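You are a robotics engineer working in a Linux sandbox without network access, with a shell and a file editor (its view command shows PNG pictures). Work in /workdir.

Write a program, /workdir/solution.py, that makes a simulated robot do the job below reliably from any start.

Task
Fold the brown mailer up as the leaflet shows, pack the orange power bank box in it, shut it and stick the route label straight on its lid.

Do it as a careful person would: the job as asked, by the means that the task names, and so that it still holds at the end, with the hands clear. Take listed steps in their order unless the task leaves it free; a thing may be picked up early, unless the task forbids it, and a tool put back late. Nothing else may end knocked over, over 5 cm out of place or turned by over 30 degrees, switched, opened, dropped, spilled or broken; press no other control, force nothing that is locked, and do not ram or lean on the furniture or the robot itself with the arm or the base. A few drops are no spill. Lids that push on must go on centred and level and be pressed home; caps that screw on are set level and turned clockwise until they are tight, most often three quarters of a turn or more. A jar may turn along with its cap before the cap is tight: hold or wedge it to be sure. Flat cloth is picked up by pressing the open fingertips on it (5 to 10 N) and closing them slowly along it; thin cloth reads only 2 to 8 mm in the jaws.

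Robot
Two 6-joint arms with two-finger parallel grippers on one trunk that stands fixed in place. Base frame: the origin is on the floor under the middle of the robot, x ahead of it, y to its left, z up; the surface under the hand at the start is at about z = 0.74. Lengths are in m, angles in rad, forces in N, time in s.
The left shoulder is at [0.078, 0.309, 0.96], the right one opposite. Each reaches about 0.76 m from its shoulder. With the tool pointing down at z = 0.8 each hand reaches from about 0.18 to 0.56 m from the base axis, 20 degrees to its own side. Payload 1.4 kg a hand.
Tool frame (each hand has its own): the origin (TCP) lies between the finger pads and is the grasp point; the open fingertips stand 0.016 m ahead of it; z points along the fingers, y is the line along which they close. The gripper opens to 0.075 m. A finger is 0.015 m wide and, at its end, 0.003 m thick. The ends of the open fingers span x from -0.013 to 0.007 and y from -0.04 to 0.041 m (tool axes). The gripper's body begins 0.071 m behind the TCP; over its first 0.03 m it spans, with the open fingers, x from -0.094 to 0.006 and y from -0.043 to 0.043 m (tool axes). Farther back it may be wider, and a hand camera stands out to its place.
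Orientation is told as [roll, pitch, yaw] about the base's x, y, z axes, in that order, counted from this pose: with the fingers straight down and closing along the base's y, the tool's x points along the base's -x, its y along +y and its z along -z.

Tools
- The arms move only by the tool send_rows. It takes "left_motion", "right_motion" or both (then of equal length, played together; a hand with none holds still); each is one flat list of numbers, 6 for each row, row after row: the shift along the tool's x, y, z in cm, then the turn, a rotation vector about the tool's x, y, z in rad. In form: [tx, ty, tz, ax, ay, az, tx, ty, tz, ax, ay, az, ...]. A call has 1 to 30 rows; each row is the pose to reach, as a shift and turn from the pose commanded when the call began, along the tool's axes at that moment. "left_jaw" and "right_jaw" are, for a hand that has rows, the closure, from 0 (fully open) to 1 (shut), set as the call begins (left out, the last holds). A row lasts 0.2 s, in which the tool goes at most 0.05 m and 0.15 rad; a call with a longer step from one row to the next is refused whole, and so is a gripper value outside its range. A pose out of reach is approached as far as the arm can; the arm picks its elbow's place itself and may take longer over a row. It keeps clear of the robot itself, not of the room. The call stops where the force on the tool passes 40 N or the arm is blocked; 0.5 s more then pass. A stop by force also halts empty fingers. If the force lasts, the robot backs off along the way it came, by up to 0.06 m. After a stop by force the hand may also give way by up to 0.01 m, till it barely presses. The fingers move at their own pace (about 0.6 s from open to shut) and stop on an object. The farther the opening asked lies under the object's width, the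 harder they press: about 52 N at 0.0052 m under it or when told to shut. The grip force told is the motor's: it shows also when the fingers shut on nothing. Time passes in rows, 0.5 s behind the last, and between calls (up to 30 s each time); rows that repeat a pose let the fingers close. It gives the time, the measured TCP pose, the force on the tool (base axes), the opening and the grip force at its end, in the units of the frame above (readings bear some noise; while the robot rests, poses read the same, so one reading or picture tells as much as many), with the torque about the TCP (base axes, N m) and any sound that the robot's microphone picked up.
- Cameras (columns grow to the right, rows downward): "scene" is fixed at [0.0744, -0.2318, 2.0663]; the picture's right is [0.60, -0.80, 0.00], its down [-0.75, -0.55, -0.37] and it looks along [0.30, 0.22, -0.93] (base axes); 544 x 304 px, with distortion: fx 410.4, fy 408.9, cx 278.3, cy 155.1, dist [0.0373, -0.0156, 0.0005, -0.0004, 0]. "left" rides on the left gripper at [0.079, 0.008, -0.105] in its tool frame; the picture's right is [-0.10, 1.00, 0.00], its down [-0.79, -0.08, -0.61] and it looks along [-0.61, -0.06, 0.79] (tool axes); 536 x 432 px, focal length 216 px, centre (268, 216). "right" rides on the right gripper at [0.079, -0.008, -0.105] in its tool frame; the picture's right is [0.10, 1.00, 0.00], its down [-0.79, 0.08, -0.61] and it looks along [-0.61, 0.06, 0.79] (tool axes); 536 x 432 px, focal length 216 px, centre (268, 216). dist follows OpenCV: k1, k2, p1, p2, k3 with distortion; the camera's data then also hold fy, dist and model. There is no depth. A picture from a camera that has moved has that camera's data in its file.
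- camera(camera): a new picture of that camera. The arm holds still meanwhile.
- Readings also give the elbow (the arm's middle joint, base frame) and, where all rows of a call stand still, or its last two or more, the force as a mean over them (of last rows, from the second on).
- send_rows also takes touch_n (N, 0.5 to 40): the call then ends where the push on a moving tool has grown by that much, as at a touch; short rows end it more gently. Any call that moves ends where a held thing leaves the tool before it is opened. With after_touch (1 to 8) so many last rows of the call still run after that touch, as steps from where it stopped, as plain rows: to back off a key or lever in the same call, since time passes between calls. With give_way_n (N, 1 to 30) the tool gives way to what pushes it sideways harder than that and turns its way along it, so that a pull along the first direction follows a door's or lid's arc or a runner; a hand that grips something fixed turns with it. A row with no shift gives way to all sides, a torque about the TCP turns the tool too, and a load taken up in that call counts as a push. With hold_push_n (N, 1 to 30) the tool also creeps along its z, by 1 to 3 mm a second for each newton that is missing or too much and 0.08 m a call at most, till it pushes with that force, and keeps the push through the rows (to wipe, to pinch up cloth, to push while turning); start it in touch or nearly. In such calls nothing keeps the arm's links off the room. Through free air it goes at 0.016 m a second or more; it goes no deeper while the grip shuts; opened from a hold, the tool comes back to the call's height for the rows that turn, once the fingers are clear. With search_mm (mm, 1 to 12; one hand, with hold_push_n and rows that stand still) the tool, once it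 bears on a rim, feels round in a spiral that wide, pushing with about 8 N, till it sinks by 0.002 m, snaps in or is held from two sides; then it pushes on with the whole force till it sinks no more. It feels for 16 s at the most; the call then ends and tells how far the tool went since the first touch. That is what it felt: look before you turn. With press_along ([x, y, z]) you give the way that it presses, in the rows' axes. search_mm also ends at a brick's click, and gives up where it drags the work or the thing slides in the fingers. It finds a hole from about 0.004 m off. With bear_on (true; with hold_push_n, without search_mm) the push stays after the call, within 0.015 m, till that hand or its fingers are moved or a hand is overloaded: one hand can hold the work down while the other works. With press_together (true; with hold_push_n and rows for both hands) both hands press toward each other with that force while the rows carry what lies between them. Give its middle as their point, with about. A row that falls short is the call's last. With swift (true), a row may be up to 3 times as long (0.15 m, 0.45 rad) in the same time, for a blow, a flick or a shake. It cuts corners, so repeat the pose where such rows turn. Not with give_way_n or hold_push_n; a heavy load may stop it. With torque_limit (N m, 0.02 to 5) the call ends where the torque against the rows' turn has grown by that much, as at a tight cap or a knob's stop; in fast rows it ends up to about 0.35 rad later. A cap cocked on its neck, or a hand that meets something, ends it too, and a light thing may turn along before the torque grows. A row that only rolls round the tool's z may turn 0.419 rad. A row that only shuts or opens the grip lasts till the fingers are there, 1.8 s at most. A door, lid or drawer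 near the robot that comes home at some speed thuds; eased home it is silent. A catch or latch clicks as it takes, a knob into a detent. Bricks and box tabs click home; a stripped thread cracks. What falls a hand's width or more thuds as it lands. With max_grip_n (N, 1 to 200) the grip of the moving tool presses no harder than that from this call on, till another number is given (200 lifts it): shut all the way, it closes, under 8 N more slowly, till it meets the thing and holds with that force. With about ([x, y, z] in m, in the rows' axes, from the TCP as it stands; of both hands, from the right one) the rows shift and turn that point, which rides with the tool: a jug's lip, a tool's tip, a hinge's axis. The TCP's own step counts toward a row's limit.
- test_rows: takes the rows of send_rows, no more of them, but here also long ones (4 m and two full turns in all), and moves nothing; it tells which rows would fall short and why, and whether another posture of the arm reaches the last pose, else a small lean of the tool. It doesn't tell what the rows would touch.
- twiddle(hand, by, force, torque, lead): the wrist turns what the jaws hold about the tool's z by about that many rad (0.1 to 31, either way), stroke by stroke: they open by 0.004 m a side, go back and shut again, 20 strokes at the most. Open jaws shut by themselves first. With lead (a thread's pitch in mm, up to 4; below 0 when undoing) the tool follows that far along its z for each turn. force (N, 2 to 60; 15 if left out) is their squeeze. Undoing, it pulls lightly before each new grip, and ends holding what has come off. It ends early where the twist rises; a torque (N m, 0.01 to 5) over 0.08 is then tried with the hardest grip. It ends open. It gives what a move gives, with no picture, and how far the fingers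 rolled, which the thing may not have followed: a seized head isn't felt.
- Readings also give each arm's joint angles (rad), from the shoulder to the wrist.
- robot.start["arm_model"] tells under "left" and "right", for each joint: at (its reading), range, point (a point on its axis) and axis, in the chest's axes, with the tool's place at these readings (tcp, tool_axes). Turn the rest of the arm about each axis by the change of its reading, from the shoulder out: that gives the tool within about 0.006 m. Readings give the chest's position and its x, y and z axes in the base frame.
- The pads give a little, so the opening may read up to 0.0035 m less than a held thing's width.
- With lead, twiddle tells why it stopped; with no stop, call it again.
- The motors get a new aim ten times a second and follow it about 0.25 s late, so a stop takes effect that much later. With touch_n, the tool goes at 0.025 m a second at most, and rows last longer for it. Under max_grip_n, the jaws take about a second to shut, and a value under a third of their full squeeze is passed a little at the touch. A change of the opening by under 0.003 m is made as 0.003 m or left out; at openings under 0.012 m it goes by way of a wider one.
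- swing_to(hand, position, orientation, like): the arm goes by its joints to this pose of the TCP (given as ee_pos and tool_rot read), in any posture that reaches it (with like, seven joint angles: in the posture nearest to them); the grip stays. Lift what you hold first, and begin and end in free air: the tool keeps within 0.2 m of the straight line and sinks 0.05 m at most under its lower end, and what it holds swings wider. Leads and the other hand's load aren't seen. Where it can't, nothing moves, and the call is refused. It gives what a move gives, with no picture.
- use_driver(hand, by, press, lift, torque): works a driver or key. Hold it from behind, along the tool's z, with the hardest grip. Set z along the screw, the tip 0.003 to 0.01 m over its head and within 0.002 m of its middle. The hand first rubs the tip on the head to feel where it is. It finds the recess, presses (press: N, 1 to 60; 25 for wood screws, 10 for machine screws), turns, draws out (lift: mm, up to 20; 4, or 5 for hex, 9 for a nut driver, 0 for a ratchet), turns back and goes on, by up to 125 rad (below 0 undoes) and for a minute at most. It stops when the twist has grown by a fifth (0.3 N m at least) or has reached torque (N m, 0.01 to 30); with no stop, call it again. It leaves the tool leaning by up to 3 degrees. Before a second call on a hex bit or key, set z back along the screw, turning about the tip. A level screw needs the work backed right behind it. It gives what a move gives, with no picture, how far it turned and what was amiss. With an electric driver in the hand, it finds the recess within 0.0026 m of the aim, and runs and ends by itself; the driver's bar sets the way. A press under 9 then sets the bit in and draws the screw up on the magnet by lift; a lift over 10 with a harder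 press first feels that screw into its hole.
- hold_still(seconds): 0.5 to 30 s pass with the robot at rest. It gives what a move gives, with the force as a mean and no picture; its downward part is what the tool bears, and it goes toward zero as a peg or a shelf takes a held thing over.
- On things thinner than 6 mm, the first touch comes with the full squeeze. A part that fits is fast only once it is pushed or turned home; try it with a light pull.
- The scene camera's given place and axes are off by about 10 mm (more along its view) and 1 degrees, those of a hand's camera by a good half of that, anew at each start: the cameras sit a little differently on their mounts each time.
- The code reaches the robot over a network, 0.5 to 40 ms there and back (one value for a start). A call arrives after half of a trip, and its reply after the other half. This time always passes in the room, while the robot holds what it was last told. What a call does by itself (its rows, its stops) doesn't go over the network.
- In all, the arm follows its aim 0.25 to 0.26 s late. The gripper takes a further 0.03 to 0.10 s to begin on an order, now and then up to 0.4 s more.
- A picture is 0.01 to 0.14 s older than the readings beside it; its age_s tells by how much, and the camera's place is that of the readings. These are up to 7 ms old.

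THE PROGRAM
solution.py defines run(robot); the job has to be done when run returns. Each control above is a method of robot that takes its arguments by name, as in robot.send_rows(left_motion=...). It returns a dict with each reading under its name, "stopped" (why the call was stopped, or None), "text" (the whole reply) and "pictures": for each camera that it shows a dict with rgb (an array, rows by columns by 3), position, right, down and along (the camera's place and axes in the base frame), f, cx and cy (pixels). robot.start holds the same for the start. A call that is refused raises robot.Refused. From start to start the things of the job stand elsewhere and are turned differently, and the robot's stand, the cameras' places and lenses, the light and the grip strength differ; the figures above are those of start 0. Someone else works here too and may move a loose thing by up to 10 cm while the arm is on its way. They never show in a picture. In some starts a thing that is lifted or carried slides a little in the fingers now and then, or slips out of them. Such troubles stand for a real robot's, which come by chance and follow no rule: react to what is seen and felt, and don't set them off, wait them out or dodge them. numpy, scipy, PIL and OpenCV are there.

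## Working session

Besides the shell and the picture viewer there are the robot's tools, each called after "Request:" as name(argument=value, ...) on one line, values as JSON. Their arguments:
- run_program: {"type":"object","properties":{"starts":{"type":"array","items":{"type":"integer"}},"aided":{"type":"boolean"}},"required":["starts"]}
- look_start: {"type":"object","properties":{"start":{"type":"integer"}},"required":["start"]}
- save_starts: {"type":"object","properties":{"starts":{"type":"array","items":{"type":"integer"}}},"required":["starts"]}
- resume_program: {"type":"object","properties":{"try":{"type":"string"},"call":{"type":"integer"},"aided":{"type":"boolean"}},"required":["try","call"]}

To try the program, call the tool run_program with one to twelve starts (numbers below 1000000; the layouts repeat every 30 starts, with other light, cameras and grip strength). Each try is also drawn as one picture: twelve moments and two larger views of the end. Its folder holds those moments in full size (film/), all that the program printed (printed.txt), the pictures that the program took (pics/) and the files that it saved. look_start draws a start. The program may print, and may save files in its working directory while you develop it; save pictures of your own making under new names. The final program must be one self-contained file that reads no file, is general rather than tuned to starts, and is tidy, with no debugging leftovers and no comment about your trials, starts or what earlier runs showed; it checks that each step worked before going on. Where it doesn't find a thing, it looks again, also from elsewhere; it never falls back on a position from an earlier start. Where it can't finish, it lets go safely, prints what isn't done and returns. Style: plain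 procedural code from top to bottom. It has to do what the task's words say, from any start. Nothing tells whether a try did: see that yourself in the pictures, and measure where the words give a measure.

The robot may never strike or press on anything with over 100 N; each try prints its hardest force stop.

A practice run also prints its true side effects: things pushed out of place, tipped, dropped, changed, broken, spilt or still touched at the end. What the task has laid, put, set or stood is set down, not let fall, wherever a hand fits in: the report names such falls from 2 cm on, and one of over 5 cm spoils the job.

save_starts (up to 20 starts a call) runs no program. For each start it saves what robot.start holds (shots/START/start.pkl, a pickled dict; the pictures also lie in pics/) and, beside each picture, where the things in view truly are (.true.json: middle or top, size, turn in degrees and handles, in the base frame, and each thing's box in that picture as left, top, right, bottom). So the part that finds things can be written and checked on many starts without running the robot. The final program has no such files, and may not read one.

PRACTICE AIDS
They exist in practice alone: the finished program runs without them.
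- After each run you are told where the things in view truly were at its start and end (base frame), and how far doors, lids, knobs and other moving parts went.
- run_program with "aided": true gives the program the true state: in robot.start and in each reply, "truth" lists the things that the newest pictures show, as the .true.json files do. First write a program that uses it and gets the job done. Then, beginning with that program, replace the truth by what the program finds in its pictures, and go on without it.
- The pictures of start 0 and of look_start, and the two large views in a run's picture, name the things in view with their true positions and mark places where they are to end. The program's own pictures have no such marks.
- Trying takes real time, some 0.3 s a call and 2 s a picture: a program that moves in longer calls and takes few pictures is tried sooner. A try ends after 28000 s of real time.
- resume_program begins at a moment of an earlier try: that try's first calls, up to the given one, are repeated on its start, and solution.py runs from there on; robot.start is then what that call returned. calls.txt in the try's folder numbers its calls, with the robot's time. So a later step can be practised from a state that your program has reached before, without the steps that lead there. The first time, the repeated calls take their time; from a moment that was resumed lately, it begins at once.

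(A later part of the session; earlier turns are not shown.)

```bash
cd /workdir; bash tmp/lg.sh 114 211 554 650 200; cat src/n_run.py
```

```text
555 command_anew:695 fr=90 ba=91 li=4 tu=65 fe+=89 be+=89 ou+=90 to+=82 in+=98 wi+=80 fe-=89 be-=90 ou-=90 to-=82 in-=98 wi-=93 bank(426,132,758,97,0) label(536,-284,815,-67,0)
556 command_anew:695 
obs 559 slr err(0,-0,-0) 
wings 80.45986075305713 94.94715007732492 [80.0, 92.7]
== 559 fold_wing + at (435,132,-83) t=919 cpu=2
plan 21 along=1 side=1 lean=15 slant=3 lid=-16 tuck=105
560 pack_and_shut:2989>fold_wing>hold_tuck>park r(585,-175,237)e(130,25,3)g24/0 L0:38 
561 pack_and_shut:2989>fold_wing>hold_tuck>park r(595,-308,234)e(-1,-1,1)g24/0 
562 pack_and_shut:2989>fold_wing>hold_tuck l(3,-23,180)e(1,-1,-3)g70/0 
obs 564 sl err(-0,-0,0) 
565 pack_and_shut:2989>fold_wing>hold_tuck l(-3,16,167)e(-1,2,-1)g70/0 
566 pack_and_shut:2989>fold_wing>hold_tuck l(-6,13,165)e(-3,4,-3)g25/0 
567 pack_and_shut:2989>fold_wing>hold_tuck>grasp>set_jaws l(-6,13,169)e(-3,4,1)g2/27 tu=67
568 pack_and_shut:2989>fold_wing>hold_tuck>grasp>wait 
569 pack_and_shut:2989>fold_wing>hold_tuck l(-4,50,155)e(-1,2,-2)g2/27 li=-11 tu=104 tilt3 bank(427,131,762,97,3)
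plan 13 bearing_out=-1 rise_out=28 roll_out=-6 bearing=0 rise=11 roll=100
570 pack_and_shut:2989>fold_wing r(155,44,116)e(-4,5,-4)g0/36 ba=89 tilt3
571 pack_and_shut:2989>fold_wing>look tilt3
572 pack_and_shut:2989>fold_wing>look tilt3
573 pack_and_shut:2989>fold_wing>look tilt3
obs 573 slr err(2,1,1) li-11/-15
574 pack_and_shut:2989>fold_wing r(99,33,118)e(-5,0,-3)g0/36 tilt3
575 pack_and_shut:2989>fold_wing>drive r(85,29,120)e(-3,-0,-3)g0/36 wi+=83 tilt3
576 pack_and_shut:2989>fold_wing>drive r(72,34,122)e(1,-1,-1)g0/36 wi+=104 tilt3
577 pack_and_shut:2989>fold_wing>drive r(57,42,123)e(2,-0,1)g0/36 wi+=140 tilt3
578 pack_and_shut:2989>fold_wing>drive r(54,47,118)e(3,-4,-0)g0/36 li=10 tu=94 wi+=149 box(-0,6,2) tilt14 bank(437,134,772,99,14)
579 pack_and_shut:2989>fold_wing>drive r(51,44,113)e(1,-1,-5)g0/36 tilt14
580 pack_and_shut:2989>fold_wing>wait tilt14
581 pack_and_shut:2989>fold_wing r(131,30,126)e(6,2,3)g0/36 li=-2 tu=99 wi+=86 tilt6 bank(433,133,765,99,6)
582 pack_and_shut:2989>fold_wing>release_tuck l(-10,19,172)e(3,-4,3)g2/27 ba=91 li=2 tu=68 box(13,-11,-2) bank(423,118,760,97,1)
583 pack_and_shut:2989>fold_wing>release_tuck>set_jaws l(-13,16,169)e(0,-2,-0)g24/0 tu=66
584 pack_and_shut:2989>fold_wing>release_tuck l(-8,-21,186)e(3,-3,2)g24/0 
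585 pack_and_shut:2989>fold_wing l(23,10,223)e(2,1,0)g24/0 
obs 588 slr err(0,-0,-0) 
== 588 fold_wing + at (432,118,-83) t=981 cpu=5
plan 20 along=5 side=1 lean=14 slant=12 lid=-16 tuck=106
589 pack_and_shut:2989>fold_wing>hold_tuck>park r(578,-302,232)e(0,2,-1)g0/36 
590 pack_and_shut:2989>fold_wing>hold_tuck l(-4,-22,168)e(-1,2,-4)g70/0 
obs 592 sl err(0,-1,-0) 
593 pack_and_shut:2989>fold_wing>hold_tuck l(-6,20,164)e(-1,1,-0)g70/0 
594 pack_and_shut:2989>fold_wing>hold_tuck l(-5,16,162)e(-1,0,-2)g25/0 
595 pack_and_shut:2989>fold_wing>hold_tuck>grasp>set_jaws l(-7,14,164)e(-3,2,-0)g2/27 li=4 tu=76
596 pack_and_shut:2989>fold_wing>hold_tuck>grasp>wait 
597 pack_and_shut:2989>fold_wing>hold_tuck l(-6,50,155)e(-2,1,-1)g2/28 li=-7 tu=103 tilt5 bank(424,117,763,97,5)
plan 13 bearing_out=-2 rise_out=28 roll_out=-1 bearing=1 rise=17 roll=89
598 pack_and_shut:2989>fold_wing r(160,44,116)e(-2,2,-4)g0/36 ba=90 tilt5
599 pack_and_shut:2989>fold_wing>look tilt5
600 pack_and_shut:2989>fold_wing>look tilt5
601 pack_and_shut:2989>fold_wing>look tilt5
obs 601 slr err(1,1,0) li-7/-14
602 pack_and_shut:2989>fold_wing r(98,33,120)e(-6,-0,-1)g0/36 tilt5
603 pack_and_shut:2989>fold_wing>drive r(83,30,120)e(-4,1,-3)g0/36 tilt4
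604 pack_and_shut:2989>fold_wing>drive r(72,36,122)e(2,-2,-1)g0/36 wi+=102 tilt4
605 pack_and_shut:2989>fold_wing>drive r(57,44,120)e(4,-1,-1)g0/36 wi+=140 tilt4
606 pack_and_shut:2989>fold_wing>drive r(54,47,119)e(2,-5,1)g0/36 li=6 tu=97 wi+=150 box(-1,4,1) tilt12 bank(430,120,770,98,12)
607 pack_and_shut:2989>fold_wing>drive r(53,45,119)e(2,-2,1)g0/36 tilt12
608 pack_and_shut:2989>fold_wing>wait tilt12
609 pack_and_shut:2989>fold_wing r(132,26,124)e(2,1,1)g0/36 li=-1 tu=99 wi+=88 tilt7 bank(429,120,766,99,7)
610 pack_and_shut:2989>fold_wing>release_tuck l(-11,16,171)e(3,-5,2)g2/27 ba=91 li=4 tu=65 box(13,-8,-2) bank(421,106,759,96,1)
611 pack_and_shut:2989>fold_wing>release_tuck>set_jaws l(-14,13,167)e(-1,-3,-2)g24/0 
612 pack_and_shut:2989>fold_wing>release_tuck l(-8,-24,186)e(2,-5,3)g24/0 
613 pack_and_shut:2989>fold_wing l(25,9,224)e(1,1,1)g24/0 
obs 616 slr err(0,0,0) 
== 616 shut_lid at (430,106,-84) t=1036 cpu=8
plan 17 bearing=169 rise=50 roll=7 bearing=-55 rise=35 roll=1
617 pack_and_shut:2989>shut_lid l(-31,65,101)e(-5,-0,-4)g0/36 
618 pack_and_shut:2989>shut_lid r(-12,21,189)e(-3,-1,-4)g0/36 
obs 621 slr err(1,-0,0) 
622 pack_and_shut:2989>shut_lid l(-29,68,106)e(-2,-0,0)g0/37 r(-9,18,174)e(0,-2,-2)g0/35 
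623 pack_and_shut:2989>shut_lid>drive l(-30,50,106)e(-2,0,0)g0/37 r(-8,-0,167)e(1,-3,-1)g0/36 li=11 tu=72
624 pack_and_shut:2989>shut_lid>drive l(-30,43,103)e(1,0,-1)g0/36 r(-10,-24,147)e(-2,-1,-5)g0/36 li=20 tu=86
625 pack_and_shut:2989>shut_lid>drive l(-30,35,101)e(1,0,1)g0/36 r(-10,-35,132)e(3,-1,2)g0/36 li=29 tu=90
obs 628 slr err(1,-1,0) 
629 pack_and_shut:2989>shut_lid>drive l(-30,29,97)e(2,1,1)g0/37 r(-9,-39,110)e(4,-2,2)g0/36 li=38 tu=101
630 pack_and_shut:2989>shut_lid>drive l(-28,23,93)e(-1,-1,-2)g0/36 r(-8,-40,97)e(1,-2,-1)g0/36 li=45 tu=107
631 pack_and_shut:2989>shut_lid>drive l(-29,19,91)e(-4,-0,-4)g0/37 r(-12,-41,92)e(-3,1,-1)g0/35 li=50 tu=110
fit 349 [0.0, 0.059, 0.0]
fit 358 [0.0, 0.051, 0.0]
obs 634 slr err(1,-1,0) 
635 pack_and_shut:2989>shut_lid>drive l(-28,21,96)e(0,-1,2)g0/36 r(-17,-38,97)e(1,6,6)g0/36 li=45
636 pack_and_shut:2989>shut_lid>drive l(-29,17,91)e(0,-1,1)g0/36 r(-12,-43,83)e(0,2,2)g0/35 li=52 tu=114
637 pack_and_shut:2989>shut_lid>drive l(-29,16,88)e(2,0,3)g0/36 r(-10,-45,68)e(2,-1,0)g0/36 li=57
638 pack_and_shut:2989>shut_lid>drive l(-29,9,73)e(-2,0,-7)g0/36 r(-14,-52,67)e(-3,2,1)g0/36 li=76 tu=101
639 pack_and_shut:2989>shut_lid>drive l(-30,10,72)e(2,1,-2)g0/36 r(-13,-53,66)e(-0,1,-1)g0/36 
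640 pack_and_shut:2989>shut_lid r(-9,-82,87)e(-0,-2,-2)g0/37 li=84 tu=95
641 pack_and_shut:2989>shut_lid l(-30,7,61)e(6,3,-2)g0/36 li=91 tu=88
642 pack_and_shut:2989>shut_lid>wait 
643 pack_and_shut:2989>shut_lid l(-28,7,122)e(6,1,5)g0/36 
644 pack_and_shut:2989>shut_lid>check_lid l(-121,-10,111)e(2,2,-2)g0/36 
obs 647 slr err(-1,-1,0) li91/87
end 647 t=1075 cpu=14
# ---------------------------------------------------------------- the job

def measure_up():
    for _ in range(3):
        try:
            return calibrate()
        except Failed as reason:
            print('Measuring up went wrong:', reason)
    raise Failed('the arms could not be calibrated')


def until(done, work, most, what):
    """Work on one stage of the job, a step at a time, till it is seen to be done."""
    S.last_step = S.failed_step = None
    for _ in range(most):
        if done():
            return
        work()
    if not done():
        raise Failed(what)


def fold_walls():
    until(bank_is_clear, lambda: attempt(park_bank), 5, 'the power bank box is in the way')
    until(lambda: S.mailer.folds['back'] > 86, work_on_walls, 34, 'the front and back walls are not up')


def fold_sides():
    for mark in '-+':
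        until(lambda: 'inner' + mark in S.fixed, lambda: work_on_side(mark), 20, 'a side wall is not rolled in')
        if S.arm['right'].busy:
            attempt(let_go, 'right', 30, 55)


def pack_and_shut():
    until(lambda: 'lid' in S.fixed, work_on_lid, 22, 'the mailer is not packed and shut')


def label_lid():
    until(lambda: S.labelled, lambda: attempt(lay_label if S.label_taken else take_label), 8, 'the label is not on the lid')
    until(lambda: S.label_off, lambda: attempt(rub_label), 2, 'the label is not seen to be stuck on the lid')
    print('The label lies %.0f mm and %.0f degrees off its place.' % S.label_off)
    if S.label_off[0] > 12 or S.label_off[1] > 6:
        raise Failed('the label is not straight in its place')


def do_job():
    fold_walls()
    fold_sides()
    pack_and_shut()
    label_lid()


def run(robot):
    wake_up(robot)
    S.packed = S.label_taken = S.labelled = S.label_off = False
    try:
        measure_up()
        do_job()
        print('Done.')
    except Failed as reason:
        print('Not done:', reason)
    if S.label_taken:
        attempt(put_label_back)
    with_both_hands(back_off)
    with_both_hands(park)
```

```bash
cd /workdir; cat src/h_carry.py; grep -n "def carry_by_side" -A40 src/j_sides.py
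```

```text
# ---------------------------------------------------------------- taking hold of the mailer

WALL = 59.7
GRIPS = dict(along=[-28, 28], side=[1, -1])     # beside the front wall's notch, with the camera to either end


def ray(degrees):
    return cos(degrees) * X + sin(degrees) * Z


def across(degrees, side, lean):
    """In a crease's frame: the fingers close across the crease and point at it from an angle, leaning along it."""
    return pointing(sin(lean) * Y - cos(lean) * ray(degrees), side * Y)


def headroom(depth, side, lean, **_):
    """The room that the leaning palm and camera have over the edge of a card that reaches `depth` past the fingertips."""
    return np.ravel(np.minimum(87 * cos(lean) - 94 * sin(side * lean), 96 * cos(lean) + 79 * sin(side * lean))) - depth + 6


def front_way(m, along, side, lean, angle=90, height=36, press=0):
    """Gripping the front wall, with the wall at an angle."""
    grip = way(along * Y + height * ray(angle), across(angle, side, lean), push=-press * Z)
    return placed(crease_frame(m, 'front'), [grip])[0]


def anchor_way(m, along, side, lean, tilt, gap, behind, height=1.5, press=0, pull=0, toward_outer=0):
    """Astride the front crease, with the inner fingertip on the base, `behind` the crease."""
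    R, thickness = across(90 + tilt, side, lean), 1.25 * (1 + np.sign(tilt))
    shift = side * toward_outer * gap * Y
    p = along * Y - (behind + thickness) * X + height * Z + rotated(R, shift)
    tip = TIP - side * (gap / 2 + thickness) * Y + shift
    return placed(crease_frame(m, 'front'), [way(p, R, tip, -pull * X - press * Z)])[0]


def landing_ways(m, k, tilt, press):
    steps = (7, 35 + 0.6 * m.folds['front'], 0, 0), (8, 9, 0, 0), (9.5, -3, 0, 0), (10, 1.5, press, 0.2 * (tilt < 0))
    return [anchor_way(m, **k, tilt=tilt, gap=OPEN, behind=behind, height=height, press=force, toward_outer=share)
            for behind, height, force, share in steps]


def land(hand, k, tilt, press):
    """Set the open fingers down astride the front wall, the inner one pinning the base."""
    ways = approach(hand, lambda m: landing_ways(m, k, tilt, press), OPEN)
    S.unsure = {'front': 40}
    move({hand: ways[:2]}, 60)
    settle(hand)
    move({hand: ways[2:]}, 30)


def gather(hand, k):
    """Grip the front wall where it stands low: the outer finger closes under it step by step and stands it up."""
    land(hand, k, 0, 12)
    for gap, behind in ((WALL + 1, 9), (WALL - 5, 7), (WALL - 12, 5), (WALL - 22, 4), (18, 4)):
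        move({hand: [anchor_way(S.mailer, **k, tilt=0, gap=gap + 1, behind=behind, press=12, pull=3)]})
        set_jaws(hand, gap, 200)
        if S.arm[hand].squeeze > 24:
            raise Failed('the front wall jams between the fingers')
    move({hand: [front_way(S.mailer, **k, height=3)]}, 40)
    grasp(hand, 25, 1, 6)
    S.mailer = folded(S.mailer, {'front': 90})


def seize_ways(m, along, side, lean):
    angle = max(m.folds['front'], 66)
    grip = way(along * Y + 36 * ray(m.folds['front']), across(angle, side, lean))
    return placed(crease_frame(m, 'front'), [shifted(grip, 42 * ray(angle)), grip])


def seize(hand, k):
    """Grip the front wall where it stands high."""
    ways = approach(hand, lambda m: seize_ways(rocked(m, S.rock), **k), 45)
    S.unsure = {'front': 80}
    move({hand: ways}, 60)
    grasp(hand, 25, 1, 6)


def side_way(m, mark, lean=35, height=24, press=0):
    """Gripping a side wall that is rolled in."""
    grip = way(SIGN[mark] * 84.8 * X + height * Z, pointing(sin(lean) * Y - cos(lean) * Z, -Y), push=-press * Z)
    return placed(m.box, [grip])[0]


def seize_side(hand, mark):
    move({hand: approach(hand, lambda m: [side_way(m, mark, height=80), side_way(m, mark)], 36)}, 60)
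    grasp(hand, 25, 4, 14)


# ---------------------------------------------------------------- moving the mailer

def table_room(m, boxes):
    """How far the mailer, at some poses, keeps from the things and the robot, and its base from the table's edges."""
    free = (GRID[..., 0] > 125).astype(np.uint8)
    for T, half in obstacles():
        corners = apply(T, np.array(list(itertools.product((-1, 1), repeat=3))) * half)
        cv2.fillConvexPoly(free, cv2.convexHull(((corners - GRID[0, 0])[:, 1::-1] / 4).round().astype(np.int32)), 0)
    distance = 4 * (cv2.distanceTransform(free, cv2.DIST_L2, 5) - cv2.distanceTransform(1 - free, cv2.DIST_L2, 5))
    points = edge_places(moved(m, np.eye(4)))[::5]
    cells = np.clip((apply(boxes, points) - GRID[0, 0])[..., :2] / 4, 0, np.array(free.shape) - 1).round().astype(int)
    return np.minimum(distance[cells[..., 0], cells[..., 1]].min(-1), within_table(boxes[..., :3, 3]) - 35)


def station(m, liked, planners):
    """A place for the mailer at which all of some plans leave room: where it is, or else near a liked place.

    The first dozen places that are tried lie well apart; the others lie next to the best so far.
    """
    offsets = np.array(list(itertools.product(range(-80, 121, 20), range(-80, 201, 20), range(-30, 31, 10))))
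    boxes = on_table(*(liked + offsets).T)
    spare = table_room(m, boxes)
    cost = np.linalg.norm(offsets / [50, 70, 25], axis=1) + np.exp((25 - spare) / 10)
    staying = 0 if S.failed_step else 13 if S.last_step in (carry_by_front, carry_by_side) else 4
    box = m.box if abs(wrap(yaw_of(m.box) - liked[2])) < 38 else boxes[cost.argmin()]
    best, most = box, -1e3

    def apart(T):
        return np.linalg.norm(np.c_[boxes[:, :2, 3] - T[:2, 3], 2.2 * wrap(liked[2] + offsets[:, 2] - yaw_of(T))], axis=1)

    for trial in range(32):
        bonus = staying * (box is m.box)
        room = table_room(m, box) + bonus
        for planner in list(planners):
            if room > most:
                room = min(room, planner(moved(m, box)).room + bonus)
                planners = [planner] + [other for other in planners if other is not planner]
        if room > most:
            best, most = box, room
        if most > max(13 - 1.2 * trial, 9):
            break
        cost += 2.5 * np.exp(-(apart(box) / 45) ** 2) + 1e3 * (apart(box) < 9)
        box = boxes[(cost + (trial > 10) * apart(best) / 3).argmin()]
    return best


def carry_leg(m, goal, grips):
    """Plan the mailer's way over the table; give the grip to begin with and the poses to take it through, or None.

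    Each grip is a hand, how much it is shunned, and a waypoint each for taking hold and for carrying.
    """
    xs, ys = (m.box[i, 3] + np.arange(-700, 701, 25) for i in range(2))
    xs, ys = xs[(xs > min(240, m.box[0, 3]) - 30) & (xs < 690)], ys[(ys > -260) & (ys < 450)]
    places = np.stack(np.meshgrid(xs, ys, yaw_of(m.box) + np.arange(0, 360, 12), indexing='ij'), -1)
    boxes = on_table(*np.moveaxis(places, -1, 0))
    spare = table_room(m, boxes)
    spare[[0, -1]] = spare[:, [0, -1]] = -1e3
    usable = spare > min(-10, table_room(m, m.box) - 10)
    taking, toll = np.full((2, len(grips) + 1) + spare.shape, np.inf)
    for i, (hand, shunned, *ways) in enumerate(grips):
        for costs, w in zip((taking, toll), ways):
            T = boxes[usable] @ (inverse(m.box) @ pose_of(w))
            q = posture(hand, T)
            told = FOOT[hand] @ inverse(S.arm[hand].foot) @ T
            body = apply(told, [(0, 0, -20), (-60, 0, -80), (60, 0, -105), (-44, 0, -170)]), np.full(4, 45)
            room = np.minimum.reduce([150 * joint_margin(q), 50 * np.nan_to_num(q[:, 2] - 0.55), gap_to_trunk(body) - 12])
            cramped = 6 * np.exp(-room / 8) + np.exp((25 - spare[usable]) / 8)
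            costs[i][usable] = np.where(room > 0, 1 + shunned + cramped, np.inf)
    index, taking = np.arange(toll.size, dtype=np.int32).reshape(toll.shape), np.maximum(taking, toll)
    steps, held = list(itertools.product((-1, 0, 1), repeat=3)), np.isfinite(toll)
    valid, hub = np.isfinite(taking), np.broadcast_to(index[-1], toll.shape)
    first = np.concatenate([index[held]] * len(steps) + [index[valid], hub[valid]])
    second = np.concatenate([np.roll(index, step, (1, 2, 3))[held] for step in steps] + [hub[valid], index[valid]])
    costs = np.concatenate([toll[held] * np.linalg.norm(step) for step in steps] + [taking[valid] * 15] * 2)
    begin, end = (np.linalg.norm(np.c_[places[..., :2].reshape(-1, 2) - T[:2, 3], 2 * wrap(
        places[..., 2].ravel() - yaw_of(T))], axis=1) for T in (m.box, goal))
    total, before = dijkstra(csr_matrix((costs, (first, second)), (toll.size,) * 2), indices=index[-1].flat[begin.argmin()],
                             return_predecessors=True)
    route = [index[-1].flat[(total[index[-1].ravel()] + 3 * end ** 1.5).argmin()]]
    while before[route[0]] >= 0:
        route.insert(0, before[route[0]])
    layers, cells = np.divmod(route, spare.size)
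    if len(route) < 3:
        here = taking.reshape(len(toll), -1)[:, cells[0]]
        return (here.argmin(), m.box[None]) if np.isfinite(here.min()) else None
    count = (layers[1:] != layers[1]).argmax()
    path = places.reshape(-1, 3)[cells[1:count + 1]]
    if count == len(route) - 2 and end[cells[-1]] < 45:
        path = np.vstack([path[:max(1, count - 1)], [*goal[:2, 3], yaw_of(goal)]])
    path[:, 2] = np.unwrap(path[:, 2], period=360)
    path[1:-1] = (path[:-2] + path[1:-1] + path[2:]) / 3
    return layers[1], on_table(*path.T)


def carry(hand, grip, boxes, press=1):
    """Slide the mailer, a little lifted where it is gripped, through some poses."""
    local = placed(inverse(S.mailer.box), [grip])
    ways = [placed(pose(4 * Z) @ box, local)[0] for box in boxes]
    make_room(hand, ways)
    S.mailer = moved(S.mailer, boxes[-1])
    move({hand: ways + [way(ways[-1].p - 4 * Z, ways[-1].R, push=-press * Z)]}, 110)


def carry_by_front(goal):
    """Carry the mailer by its front wall, as far toward a goal as one grip will do."""
    low = S.mailer.folds['front'] < 58
    leans = (-18, -9, 0, 12) if low else (-28, -14, 0, 14, 26)      # as far as the palm and the camera have headroom
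    choices = [(hand, dict(along=along, side=side, lean=side * lean)) for hand in HANDS
               for along, side, lean in itertools.product(*GRIPS.values(), leans)]
    whims = np.random.default_rng(S.failures).random(len(choices)) * min(S.failures, 1)
    grips = [(hand, abs(k['lean']) / 50 + whim, (landing_ways(S.mailer, k, 0, 0) if low else seize_ways(S.mailer, **k))[0],
              front_way(S.mailer, **k, height=3 if low else 36)) for (hand, k), whim in zip(choices, whims)]
    leg = carry_leg(S.mailer, goal, grips)
    if leg is None:
        return shove_blank()
    (hand, k), boxes = choices[leg[0]], leg[1]
    (gather if low else seize)(hand, k)
    rest = max(S.mailer.folds['front'] * (not low), 48)
    carry(hand, front_way(S.mailer, **k, height=3 if low else 36), boxes)
    if low:
        wait(max(1, 7 - len(boxes) / 3))
        set_jaws(hand, OPEN, 200)
        S.arm[hand].busy = False
        aside = shifted(way_now(hand), 14 * crease_frame(S.mailer, 'front')[:3, 0] + 2 * Z)
        move({hand: [aside, shifted(aside, 70 * Z)]}, 80)
    else:
        let_go(hand, 45)
    observe({'front': (rest, 8)}, 12, [hand])


def shove_ways(m, edge, distance, rise, bearing, roll):
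    """A shut fingertip on the table pushes one of the flat blank's edges; also gives where that leaves the blank."""
    point, inward = (part[np.ravel(edge)].reshape(np.shape(edge)[:-1] + (3,))
                     for part in (EDGE_POINTS * [1, 1, 0], -EDGE_NORMALS))
    R = pointing(cos(rise) * (cos(bearing) * X + sin(bearing) * Y) - sin(rise) * Z, -X, roll)
    steps = (-14, 40, 0), (-14, 0, 0), (-14, 0, 3), (distance + 9, 0, 3), (distance - 6, 0, 1), (distance - 6, 40, 0)
    ways = placed(m.box, [way(point + ahead * inward + up * Z, np.eye(3), push=-press * Z) for ahead, up, press in steps])
    centre = np.array([0, 55, 0])
    lever = np.cross(point - centre, inward)[..., 2:]
    slide = distance / (1 + (lever / 125) ** 2)
    R_slid = spin(Z, (slide * lever / 125 ** 2)[..., 0])
    return [way(w.p, R, push=w.push) for w in ways], m.box @ pose(centre + slide * inward - R_slid @ centre, R_slid)


def shove_blank():
    """Push the flat blank to where its front wall can be pinched."""
    beside = np.round(EDGE_POINTS[:, None, :2] + EDGE_NORMALS[:, None, :2] * [[3], [12], [26]] + 279.5).astype(int)
    free = (cv2.dilate(PLAN, np.ones((3, 3)))[tuple(np.clip(beside, 0, 559).T[::-1])] < 0).all(0)
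    edges = np.flatnonzero(free & (edge_places(S.mailer)[:, 2] < TABLE + 5))

    def plan(hand, pincher):
        def rooms(along, side, lean, **k):
            ways, box = shove_ways(S.mailer, **k)
            after = pinch_rooms(moved(S.mailer, box), pincher, along=along, side=side, lean=lean)
            after = np.min(np.broadcast_arrays(*after), 0)
            hopeless = np.linalg.norm(apply(box, CREASE['front'])[:, :2] - [380, 50], axis=1) * (after < -100)
            return [3 * ease(hand, ways, 0, blocks_of(S.mailer)), 3 * within_table(ways[0].p),
                    3 * table_room(S.mailer, box), after - 8 - hopeless / 5]
        return search(rooms, 20, edge=list(edges), distance=(15, 40, 100), rise=(55, 85, 90), bearing=(-70, 0, 70),
                      roll=(-120, 0, 120), **GRIPS, lean=(-25, 0, 25))

    choices = [(hand, plan(hand, pincher)) for hand in HANDS for pincher in HANDS]
    hand, best = max(choices, key=lambda choice: choice[1].merit)
    k = {name: value for name, value in best.options.items() if name not in ('along', 'side', 'lean')}
    move({hand: approach(hand, lambda m: shove_ways(m, **k)[0], 0)}, 50)
    S.mailer = moved(S.mailer, shove_ways(S.mailer, **k)[1])
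    observe(shift=20)


283:def carry_by_side(goal):
284-    hold('+')
285-    here = np.array([*S.mailer.box[:2, 3], yaw_of(S.mailer.box)])
286-    there = np.array([*goal[:2, 3], here[2] + wrap(yaw_of(goal) - here[2])])
287-    carry('left', hold_way(S.mailer, '+'), on_table(*np.linspace(here, there, 5).T), 4)
288-    observe(shift=6)
289-
290-
291-def work_on_side(mark):
292-    folds = S.mailer.folds
293-    if folds['outer' + mark] > 80 and curl_of(S.mailer, mark) > 160:
294-        if S.clicks:
295-            return note_locked(mark)
296-        if S.last_step != press_side:
297-            return attempt(press_side, mark)
298-    S.clicks = 0
299-    if S.last_step == roll_side and S.unsure and folds['outer' + mark] < 40:
300-        return attempt(observe_ears, mark)
301-    if not S.arm[OTHER[WORKER[mark]]].busy:
302-        goal = station_for_side(mark)
303-        if goal is not S.mailer.box:
304-            return attempt(carry_by_front if mark == '-' else carry_by_side, goal)
305-    if folds['back'] > 98 and S.last_step != nudge_back:
306-        return attempt(nudge_back)
307-    if loose_ears(mark):
308-        return attempt(fold_ear, loose_ears(mark)[0])
309-    if mark == '-' and folds['back'] < 88 and S.last_step not in (nudge_back, roll_side, observe_ears):
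310-        return attempt(nudge_back)
311-    attempt(roll_side, mark)
312-
313-
```

```bash
cd /workdir; cat src/c_motion.py
```

```text
# ---------------------------------------------------------------- moving

def way(p, R, tip=TIP, push=(0, 0, 0)):
    """A waypoint: the tool's point `tip` lies at p, its axes are R, and it bears on things with `push`."""
    return SimpleNamespace(p=np.array(p, float), R=R, tip=np.array(tip, float), push=np.array(push, float))


def placed(frame, ways):
    """Waypoints given in a frame, in the base frame."""
    R = frame[..., :3, :3]
    return [way(frame[..., :3, 3] + rotated(R, w.p), R @ w.R, w.tip, rotated(R, w.push)) for w in ways]


def shifted(w, by=0, back=0):
    """A waypoint without its push, shifted, and drawn back along the fingers."""
    return way(w.p + by - back * w.R[..., 2], w.R, w.tip)


def way_now(hand):
    T = forward(hand, S.arm[hand].q)
    return way(apply(T, TIP), T[:3, :3])


def pose_of(w):
    return pose(w.p - rotated(w.R, w.tip), w.R)


def take_readings(reply):
    for hand in HANDS:
        arm = S.arm[hand]
        R = Rotation.from_euler('xyz', reply[hand + '_tool_rot']).as_matrix() @ DOWN
        arm.read = motor_angles(hand, pose(np.array(reply[hand + '_ee_pos']) * 1e3, R))
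        if not np.abs(arm.read - np.array(reply[hand + '_joint angles'])[JOINTS]).max() < 0.004:
            arm.read = np.array(reply[hand + '_joint angles'])[JOINTS]
        arm.gap, arm.squeeze = reply[hand + '_finger_gap'] * 1e3, reply[hand + '_finger_force']
    S.clicks += 'click' in reply['text']


def restart_from_readings(hand, command=None):
    """Plan on from where the arm is; `command` is the pose that it was last told, if not that same one."""
    arm = S.arm[hand]
    arm.command = told_pose(hand, arm.read) if command is None else command
    arm.aim, arm.lead = arm.read, np.nan_to_num(motor_angles(hand, arm.command) - arm.read)
    arm.q, arm.push, arm.extra = arm.read + misreading(hand, arm.read), np.zeros(3), 0


def where_it_fell_short(hand, poses, text):
    """The command that a call left a hand with, when one of its rows could not be finished."""
    row = int(re.search(r'out of reach.*?row (\d+)', text)[1])
    short = re.search(hand + r' hand out of reach.*?short by ([\d.]+) m and ([\d.]+) rad', text)
    step = difference(poses[row - 1], poses[row])
    lacking = 1e3 * float(short[1]) + 300 * float(short[2]) if short else 0
    return nudged(poses[row], step * min(1, lacking / (np.linalg.norm(step[:3]) + 300 * np.linalg.norm(step[3:]) + 0.1)))


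def note_mishap(hand):
    S.arm[hand].mishaps = np.vstack([S.arm[hand].mishaps, S.arm[hand].read])


def send(aims, jaws=None, **options):
    """Run the motors through lists of aims, leading each joint by the lag that its friction causes."""
    poses, sources = {hand: [S.arm[hand].command] for hand in aims}, []
    for k in range(len(next(iter(aims.values())))):
        steps = {}
        for hand in aims:
            arm, change = S.arm[hand], aims[hand][k] - S.arm[hand].aim
            arm.aim = aims[hand][k]
            lead = trailing(hand, arm.aim, change) + np.sign(change) * BACKLASH
            arm.lead = np.where(np.abs(change) > 3e-4, lead, arm.lead)
            steps[hand] = difference(told_pose(hand, np.clip(arm.aim + arm.lead, LOW, HIGH)), poses[hand][-1])
        rows = 1 + int(max(max(np.linalg.norm(d[:3]) / 48, np.linalg.norm(d[3:]) / 0.145) for d in steps.values()))
        sources += [k] * rows
        for hand, step in steps.items():
            poses[hand] += [nudged(poses[hand][-1], step * (i + 1) / rows) for i in range(rows)]
    for first in range(0, len(sources), 30):
        call = dict(options)
        for hand in aims:
            batch = inverse(S.arm[hand].command) @ np.array(poses[hand][1:][first:first + 30])
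            S.arm[hand].command = poses[hand][1:][first:first + 30][-1]
            call[hand + '_motion'] = np.c_[batch[:, :3, 3] / 10, to_rotvec(batch[:, :3, :3])].ravel().tolist()
            if hand in (jaws or {}):
                call[hand + '_jaw'] = float(1 - jaws[hand] / OPEN)
        try:
            reply = S.robot.send_rows(**call)
        except S.robot.Refused as reason:
            for hand in aims:
                restart_from_readings(hand, poses[hand][first])
            raise Failed(reason)
        take_readings(reply)
        for hand in aims:
            if re.search(f'{hand} hand(.: the force|.: the arm| out of reach)', reply['text']):
                note_mishap(hand)
        if reply['stopped']:
            for hand in HANDS:
                S.arm[hand].command, S.arm[hand].lost = told_pose(hand, S.arm[hand].read), True
            cut = re.search(r'row (\d+).*held thing left', reply['stopped'])
            if cut and not any(S.arm[hand].busy and f'({hand} hand)' in reply['stopped'] for hand in HANDS):
                for hand in HANDS:
                    if hand not in aims and S.arm[hand].busy:
                        send({hand: [S.arm[hand].aim]})
                return send({hand: aims[hand][sources[first + int(cut[1]) - 1]:] for hand in aims}, jaws, **options)
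            for hand in HANDS:
                restart_from_readings(hand)
            raise Failed(reply['stopped'])
        if 'out of reach' in reply['text']:
            reached = {hand: where_it_fell_short(hand, poses[hand][first:], reply['text']) for hand in aims}
            lacking = max(np.linalg.norm(difference(T, S.arm[hand].command) / spreads(2, 1)) for hand, T in reached.items())
            for hand in aims:
                if lacking > 1:
                    restart_from_readings(hand)
                S.arm[hand].command, S.arm[hand].lost = reached[hand], True
            if lacking > 1:
                raise Failed('the arm fell short of a pose')


def motor_aims(hand, q, tip=TIP, push=(0, 0, 0)):
    """What the motors must read for the arm to take postures and push there, short of counting as blocked."""
    T, axes, points = chain(hand, q)
    torques = load_torques(axes, points, apply(T, tip), push)
    torques = torques / np.maximum(1, np.abs(torques / STIFFNESS).max(-1, keepdims=True) / 0.14)
    return q - misreading(hand, q) + torques * (1 / STIFFNESS + SAG)


def move(ways, speed=100, jaws=None, insist=False, **options):
    """Move one or both hands in straight lines through lists of waypoints; speed is in mm a second.

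    With `insist`, the hands go on making up for what drive() has found them to lack.
    """
    for hand in ways:
        S.arm[hand].extra = S.arm[hand].extra * insist
    aims = {hand: [] for hand in ways}
    state = {hand: (S.arm[hand].q, S.arm[hand].push) for hand in ways}
    for i in range(max(map(len, ways.values()))):
        legs, rows = {}, 1
        for hand in ways:
            w, (q, push) = ways[hand][min(i, len(ways[hand]) - 1)], state[hand]
            begin = forward(hand, q) @ pose(w.tip)
            step = difference(pose(w.p, w.R), begin)
            legs[hand] = (w, begin, step, push)
            rows = max(rows, np.linalg.norm(step[:3]) / (0.2 * speed), np.linalg.norm(step[3:]) / 0.08,
                       np.linalg.norm(w.push - push) / 4)
        shares = np.linspace(0, 1, int(np.ceil(rows - 1e-3)) + 1)[1:]
        for hand, (w, begin, step, push) in legs.items():
            q = posture(hand, np.array([nudged(begin, step * t) for t in shares]) @ pose(-w.tip))
            if joint_margin(q).min() < -0.03:
                raise Failed(f'the {hand} hand cannot reach {np.round(w.p)}')
            aims[hand] += list(motor_aims(hand, q, w.tip, push + (w.push - push) * shares[:, None]) + S.arm[hand].extra)
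            state[hand] = (q[-1], w.push)
    for hand in ways:
        S.arm[hand].q, S.arm[hand].push = state[hand]
    send(aims, jaws, **options)


def drive(ways, most=20, speed=60):
    """Go through waypoints against a springy load, making up after each for what an arm lacks, by `most` mm at most."""
    for step in zip(*ways.values()):
        move({hand: [w] for hand, w in zip(ways, step)}, speed, insist=True)
        for hand, w in zip(ways, step):
            arm = S.arm[hand]
            extra = arm.extra + 0.8 * (arm.q - posture(hand, tool_pose(hand)))
            arm.extra = extra * min(1, most / max(np.linalg.norm(apply(forward(hand, arm.q + extra), w.tip) - w.p), 1))


def lag_of(hand):
    return np.linalg.norm(apply(tool_pose(hand), TIP) - way_now(hand).p)


def check_arrival(hand, most):
    if lag_of(hand) > most:
        note_mishap(hand)
        raise Failed(f'the {hand} hand is held up on its way')


def bear_down(hand, ways, speed):
    """Go through waypoints that end in a push. Friction counts toward the force limit, so after a stop push less."""
    try:
        move({hand: ways}, speed)
    except Failed:
        move({hand: [way(ways[-1].p, ways[-1].R, ways[-1].tip, ways[-1].push / 2)]}, speed)
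    check_arrival(hand, 20)


def set_jaws(hand, gap, force=None):
    options = {} if force is None else {'max_grip_n': force}
    send({hand: [S.arm[hand].aim]}, {hand: gap}, **options)


def wait(seconds):
    reply = S.robot.hold_still(seconds=seconds)
    take_readings(reply)
    if reply['stopped']:
        for hand in HANDS:
            restart_from_readings(hand)
            S.arm[hand].lost = True
        raise Failed(reply['stopped'])


def settle(hand):
    """In free air, take out what the arm still lacks to its aim."""
    arm = S.arm[hand]
    for _ in range(2):
        lacking = arm.aim - arm.read
        if np.linalg.norm(apply(forward(hand, arm.aim), TIP) - apply(forward(hand, arm.read), TIP)) < 1.5:
            return
        lag, rest = arm.lead + lacking, trailing(hand, arm.aim, 0)
        friction = trailing(hand, arm.aim, 1) - rest
        turned_back = rest + np.sign(lacking) * np.clip(np.abs(lag - rest), 0.75 * friction, 1.25 * friction)
        arm.lead = np.where(lacking * (arm.lead - rest) > 0, lag, np.where(np.abs(lacking) > 0.003, turned_back, arm.lead))
        send({hand: [arm.aim]})


def clearance(hand, q, gap, blocks):
    """How far postures keep from the table, the trunk, the other arm and the blocks."""
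    own = stance(hand, q, q - misreading(hand, q), gap)
    return np.minimum.reduce([gap_to_table(own[0]), gap_to_blocks(own[0], blocks), gap_to_body(own),
                              gap_between(own, stance_now(OTHER[hand]))])


def joint_path(hand, corners, per_row=1):
    """Postures along straight lines in joint space, so many to a row."""
    path = []
    for a, b in zip(corners, corners[1:]):
        probe = forward(hand, np.linspace(a, b, 9))
        length = np.linalg.norm(np.diff(probe[:, :3, 3], axis=0), axis=1).sum()
        rows = int(max(length / 38, np.linalg.norm(b - a) / 0.13)) + 1
        path += list(np.linspace(a, b, rows * per_row + 1)[1:])


def stopovers(hand, begin, goal, count):
    """Random postures above and behind those on the direct way between two."""
    random = np.random.default_rng(S.failures)
    T = forward(hand, begin + (goal - begin) * np.clip(random.uniform(-1, 2, (count, 1)), 0, 1))
    fingers, spread = T[:, :3, 2], random.uniform(0.1, 1, (count, 1))
    shift = spread * (Z * random.uniform(0, 300, (count, 1)) + random.normal(0, 50, (count, 3)))
    tilt = spread * (np.cross(Z, fingers) * random.random((count, 1)) + random.normal(0, 0.25, (count, 3)))
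    places = T[:, :3, 3] + shift - fingers * random.uniform(0, 90, (count, 1))
    q = posture(hand, pose(places, from_rotvec(tilt) @ T[:, :3, :3]))
    return q[joint_margin(q) > 0.05]


def free_path(hand, goal, gap, blocks):
    """A short path in joint space that keeps 25 mm clear, or near its two ends as far as they do."""
    ends = np.array([S.arm[hand].q, goal])
    room, places = clearance(hand, ends, gap, blocks), forward(hand, ends)[:, :3, 3]

    def is_free(q, gain):
        away = np.linalg.norm(forward(hand, q)[:, None, :3, 3] - places, axis=-1)
        return clearance(hand, q, gap, blocks) >= np.minimum(25, (room - 2 + gain * away).min(1))

    for count, gain in ((100, 0.1), (200, 0.03), (400, 0)):
        nodes = stopovers(hand, *ends, count)
        nodes = np.vstack([ends, nodes[is_free(nodes, 2 * gain)]])
        cost = np.linalg.norm(nodes[:, None] - nodes, axis=-1) ** 1.2 + 0.4
        checked = set()
        for _ in range(400):
            lengths, toward = dijkstra(cost, indices=1, return_predecessors=True)
            if lengths[0] > 100:
                break
            route = [0]
            while route[-1] != 1:
                route.append(toward[route[-1]])
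            for leg in set(zip(route, route[1:])) - checked:
                if is_free(joint_path(hand, nodes[list(leg)], 3), gain).all():
                    checked.add(leg)
                else:
                    cost[leg] = cost[leg[::-1]] = 1e3
            if checked >= set(zip(route, route[1:])):
                return joint_path(hand, nodes[route])
    raise Failed(f'the {hand} hand has no free way')


def travel(hand, goal, gap=None):
    """Bring a hand through free air to a posture, and its jaws to an opening."""
    arm = S.arm[hand]
    if arm.busy and not len(arm.load):
        raise Failed(f'the {hand} hand has not let go')
    if joint_margin(goal) < -0.03:
        raise Failed(f'the {hand} hand cannot reach its goal')
    if lag_of(hand) > 25:
        restart_from_readings(hand)
        command_anew(hand)
    path = free_path(hand, goal, max(arm.gap, gap or 0), obstacles() + blocks_of(S.mailer))
    arm.q, arm.push, arm.extra = goal, np.zeros(3), 0
    send({hand: list(motor_aims(hand, np.vstack([path, goal])))}, None if gap is None else {hand: gap})
    if arm.lost or lag_of(hand) > 25:
        command_anew(hand)


def command_anew(hand):
    """Make sure of the commanded pose by naming one. A stop changes it, and one between two calls goes untold."""
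    T, S.arm[hand].lost = told_pose(hand, S.arm[hand].aim), True
    try:
        take_readings(S.robot.swing_to(hand=hand, position=(T[:3, 3] / 1e3).tolist(),
                                       orientation=Rotation.from_matrix(T[:3, :3] @ DOWN).as_euler('xyz').tolist(),
                                       like=np.insert(S.arm[hand].aim, 2, 0).tolist()))
    except S.robot.Refused:
        return
    restart_from_readings(hand, T)
    S.arm[hand].lost = False


def parking(hand):
    """A posture beside the trunk, swung out as far as it takes to leave the scene camera a clear view of the work."""
    work = GRID[35:125:6, 95:325:6].reshape(-1, 3)
    weights = np.where(np.abs(work[:, 1] - 100) < 260, 1, 0.3)

    def cost(q):
        balls, (_, shoulder, elbow, *_) = arm_balls(hand, q, OPEN), chain(hand, q)[2]
        balls = np.vstack([balls[0], np.linspace(shoulder, elbow, 5)]), np.r_[balls[1], [50] * 5] + 10
        return np.average(hidden(S.scene[:3, 3], work, balls), weights=weights) - 0.06 * q[0] + 0.2 * q[1]

    return min((np.array([-swing, 0.05 + lean, 1.74 - 1.2 * lean, 1.36 + 0.2 * lean, 1.57, -0.36])
                for swing in np.arange(0.9, 2.35, 0.1) for lean in (0, 0.25, 0.5)), key=cost)


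def park(hand, gap=None):
    if np.abs(S.arm[hand].q - S.arm[hand].parking).max() > 0.15:
        travel(hand, S.arm[hand].parking, gap)


def obstacles():
    return list(S.things.values())


# ---------------------------------------------------------------- planning

def ease(hand, ways, gap=0, blocks=(), other=None, at=None):
    """The room that a hand has along waypoints: in its joints, and to the trunk, things, blocks and the other arm.

    The fingertips may touch the table and the blocks, and the hand may come close to the thing that it is `at`.
    Postures in which the arm has been stopped before count as cramped.
    Waypoints may hold many variants; each gets its own number.
    """
    q = posture(hand, np.array(np.broadcast_arrays(*map(pose_of, ways))).reshape(len(ways), -1, 4, 4))
    aims = motor_aims(hand, q, TIP, np.array(np.broadcast_arrays(*[w.push for w in ways])).reshape(len(ways), -1, 3))
    balls, _ = own = stance(hand, q, aims, gap)
    body = (balls[0][..., 6:, :], balls[1][6:])
    rooms = [150 * joint_margin(q), 150 * joint_margin(aims), 50 * (q[..., 2] - 0.55), gap_to_body(own),
             gap_to_table(body) + 8, gap_to_blocks(body, blocks) + 8]
    mishaps = np.exp(-((q[..., None, :] - S.arm[hand].mishaps) ** 2).sum(-1) / 0.3 ** 2).sum(-1)
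    rooms.append(np.maximum(40 - 22 * mishaps, -2))
    rooms += [gap_to_blocks(balls, [block]) + (12 if name == at else -5) for name, block in S.things.items()]
    if other:
        rooms.append(gap_between(own, other))
    room = np.nan_to_num(np.min(np.broadcast_arrays(*rooms), 0), nan=-150)
    return room.min(0) - 2 * np.log(np.exp((room.min(0) - room) / 10).mean(0))


def stance_at(hand, ways, gap):
    """A stance that covers an arm at each of some waypoints, before it pushes there and while it does."""
    q = posture(hand, np.array([pose_of(w) for w in ways]))
    pushing = [motor_aims(hand, at, w.tip, w.push) for at, w in zip(q, ways) if w.push.any()]
    return as_one(stance(hand, q, np.vstack([motor_aims(hand, q)] + pushing), gap))


def search(rooms, rounds=10, **options):
    """Pick the options that leave the most room. Each is a list of values, or a tuple: least, most liked and most.

    rooms(**options) gets a column of values for each option, and gives some rooms for each row; the least counts.
    """
    random = np.random.default_rng(S.failures)
    smooth = np.array([isinstance(option, tuple) for option in options.values()])
    liked = np.array([(o[1] - o[0]) / (o[2] - o[0]) if isinstance(o, tuple) else 0 for o in options.values()])

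    def values(shares):
        return {name: mix(o[0], o[2], share) if isinstance(o, tuple) else np.array(o)[(share * len(o)).astype(int)]
                for (name, o), share in zip(options.items(), shares)}

    fresh, pool = random.random((120, len(options))), np.zeros((0, len(options) + 2))
    fresh[:16, smooth] = liked[smooth]
    for _ in range(rounds):
        room = np.min(np.broadcast_arrays(*rooms(**values(fresh.T[..., None])), fresh[:, 0] + 25), 0)
        merit = np.minimum(room, 25) - 6 * np.abs(fresh - liked)[:, smooth].sum(1)
        pool = np.vstack([pool, np.c_[merit, room, fresh]])
        pool = pool[np.argsort(-pool[:, 0])[:14]]
        if pool[0, 0] > 24:
            break
        a, b, c = pool[random.integers([[6], [14], [14]], size=(3, 40)), 2:]
        fresh = np.where(smooth, np.clip(a + 0.6 * (b - c) + random.normal(0, 0.04, a.shape), 0, 1), a)
    return SimpleNamespace(room=pool[0, 1], merit=pool[0, 0], options=values(pool[0, 2:]))


def best_hand(planner, m):
    """The hand for which planner(m, hand) gives the better plan, and that plan."""
    return max(((hand, planner(m, hand)) for hand in HANDS), key=lambda choice: choice[1].merit)


def agreed(plan):
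    """A plan's options, if it leaves enough room."""
    if plan.room < -6:
        raise Failed('there is no room for the hand')
    return plan.options
```

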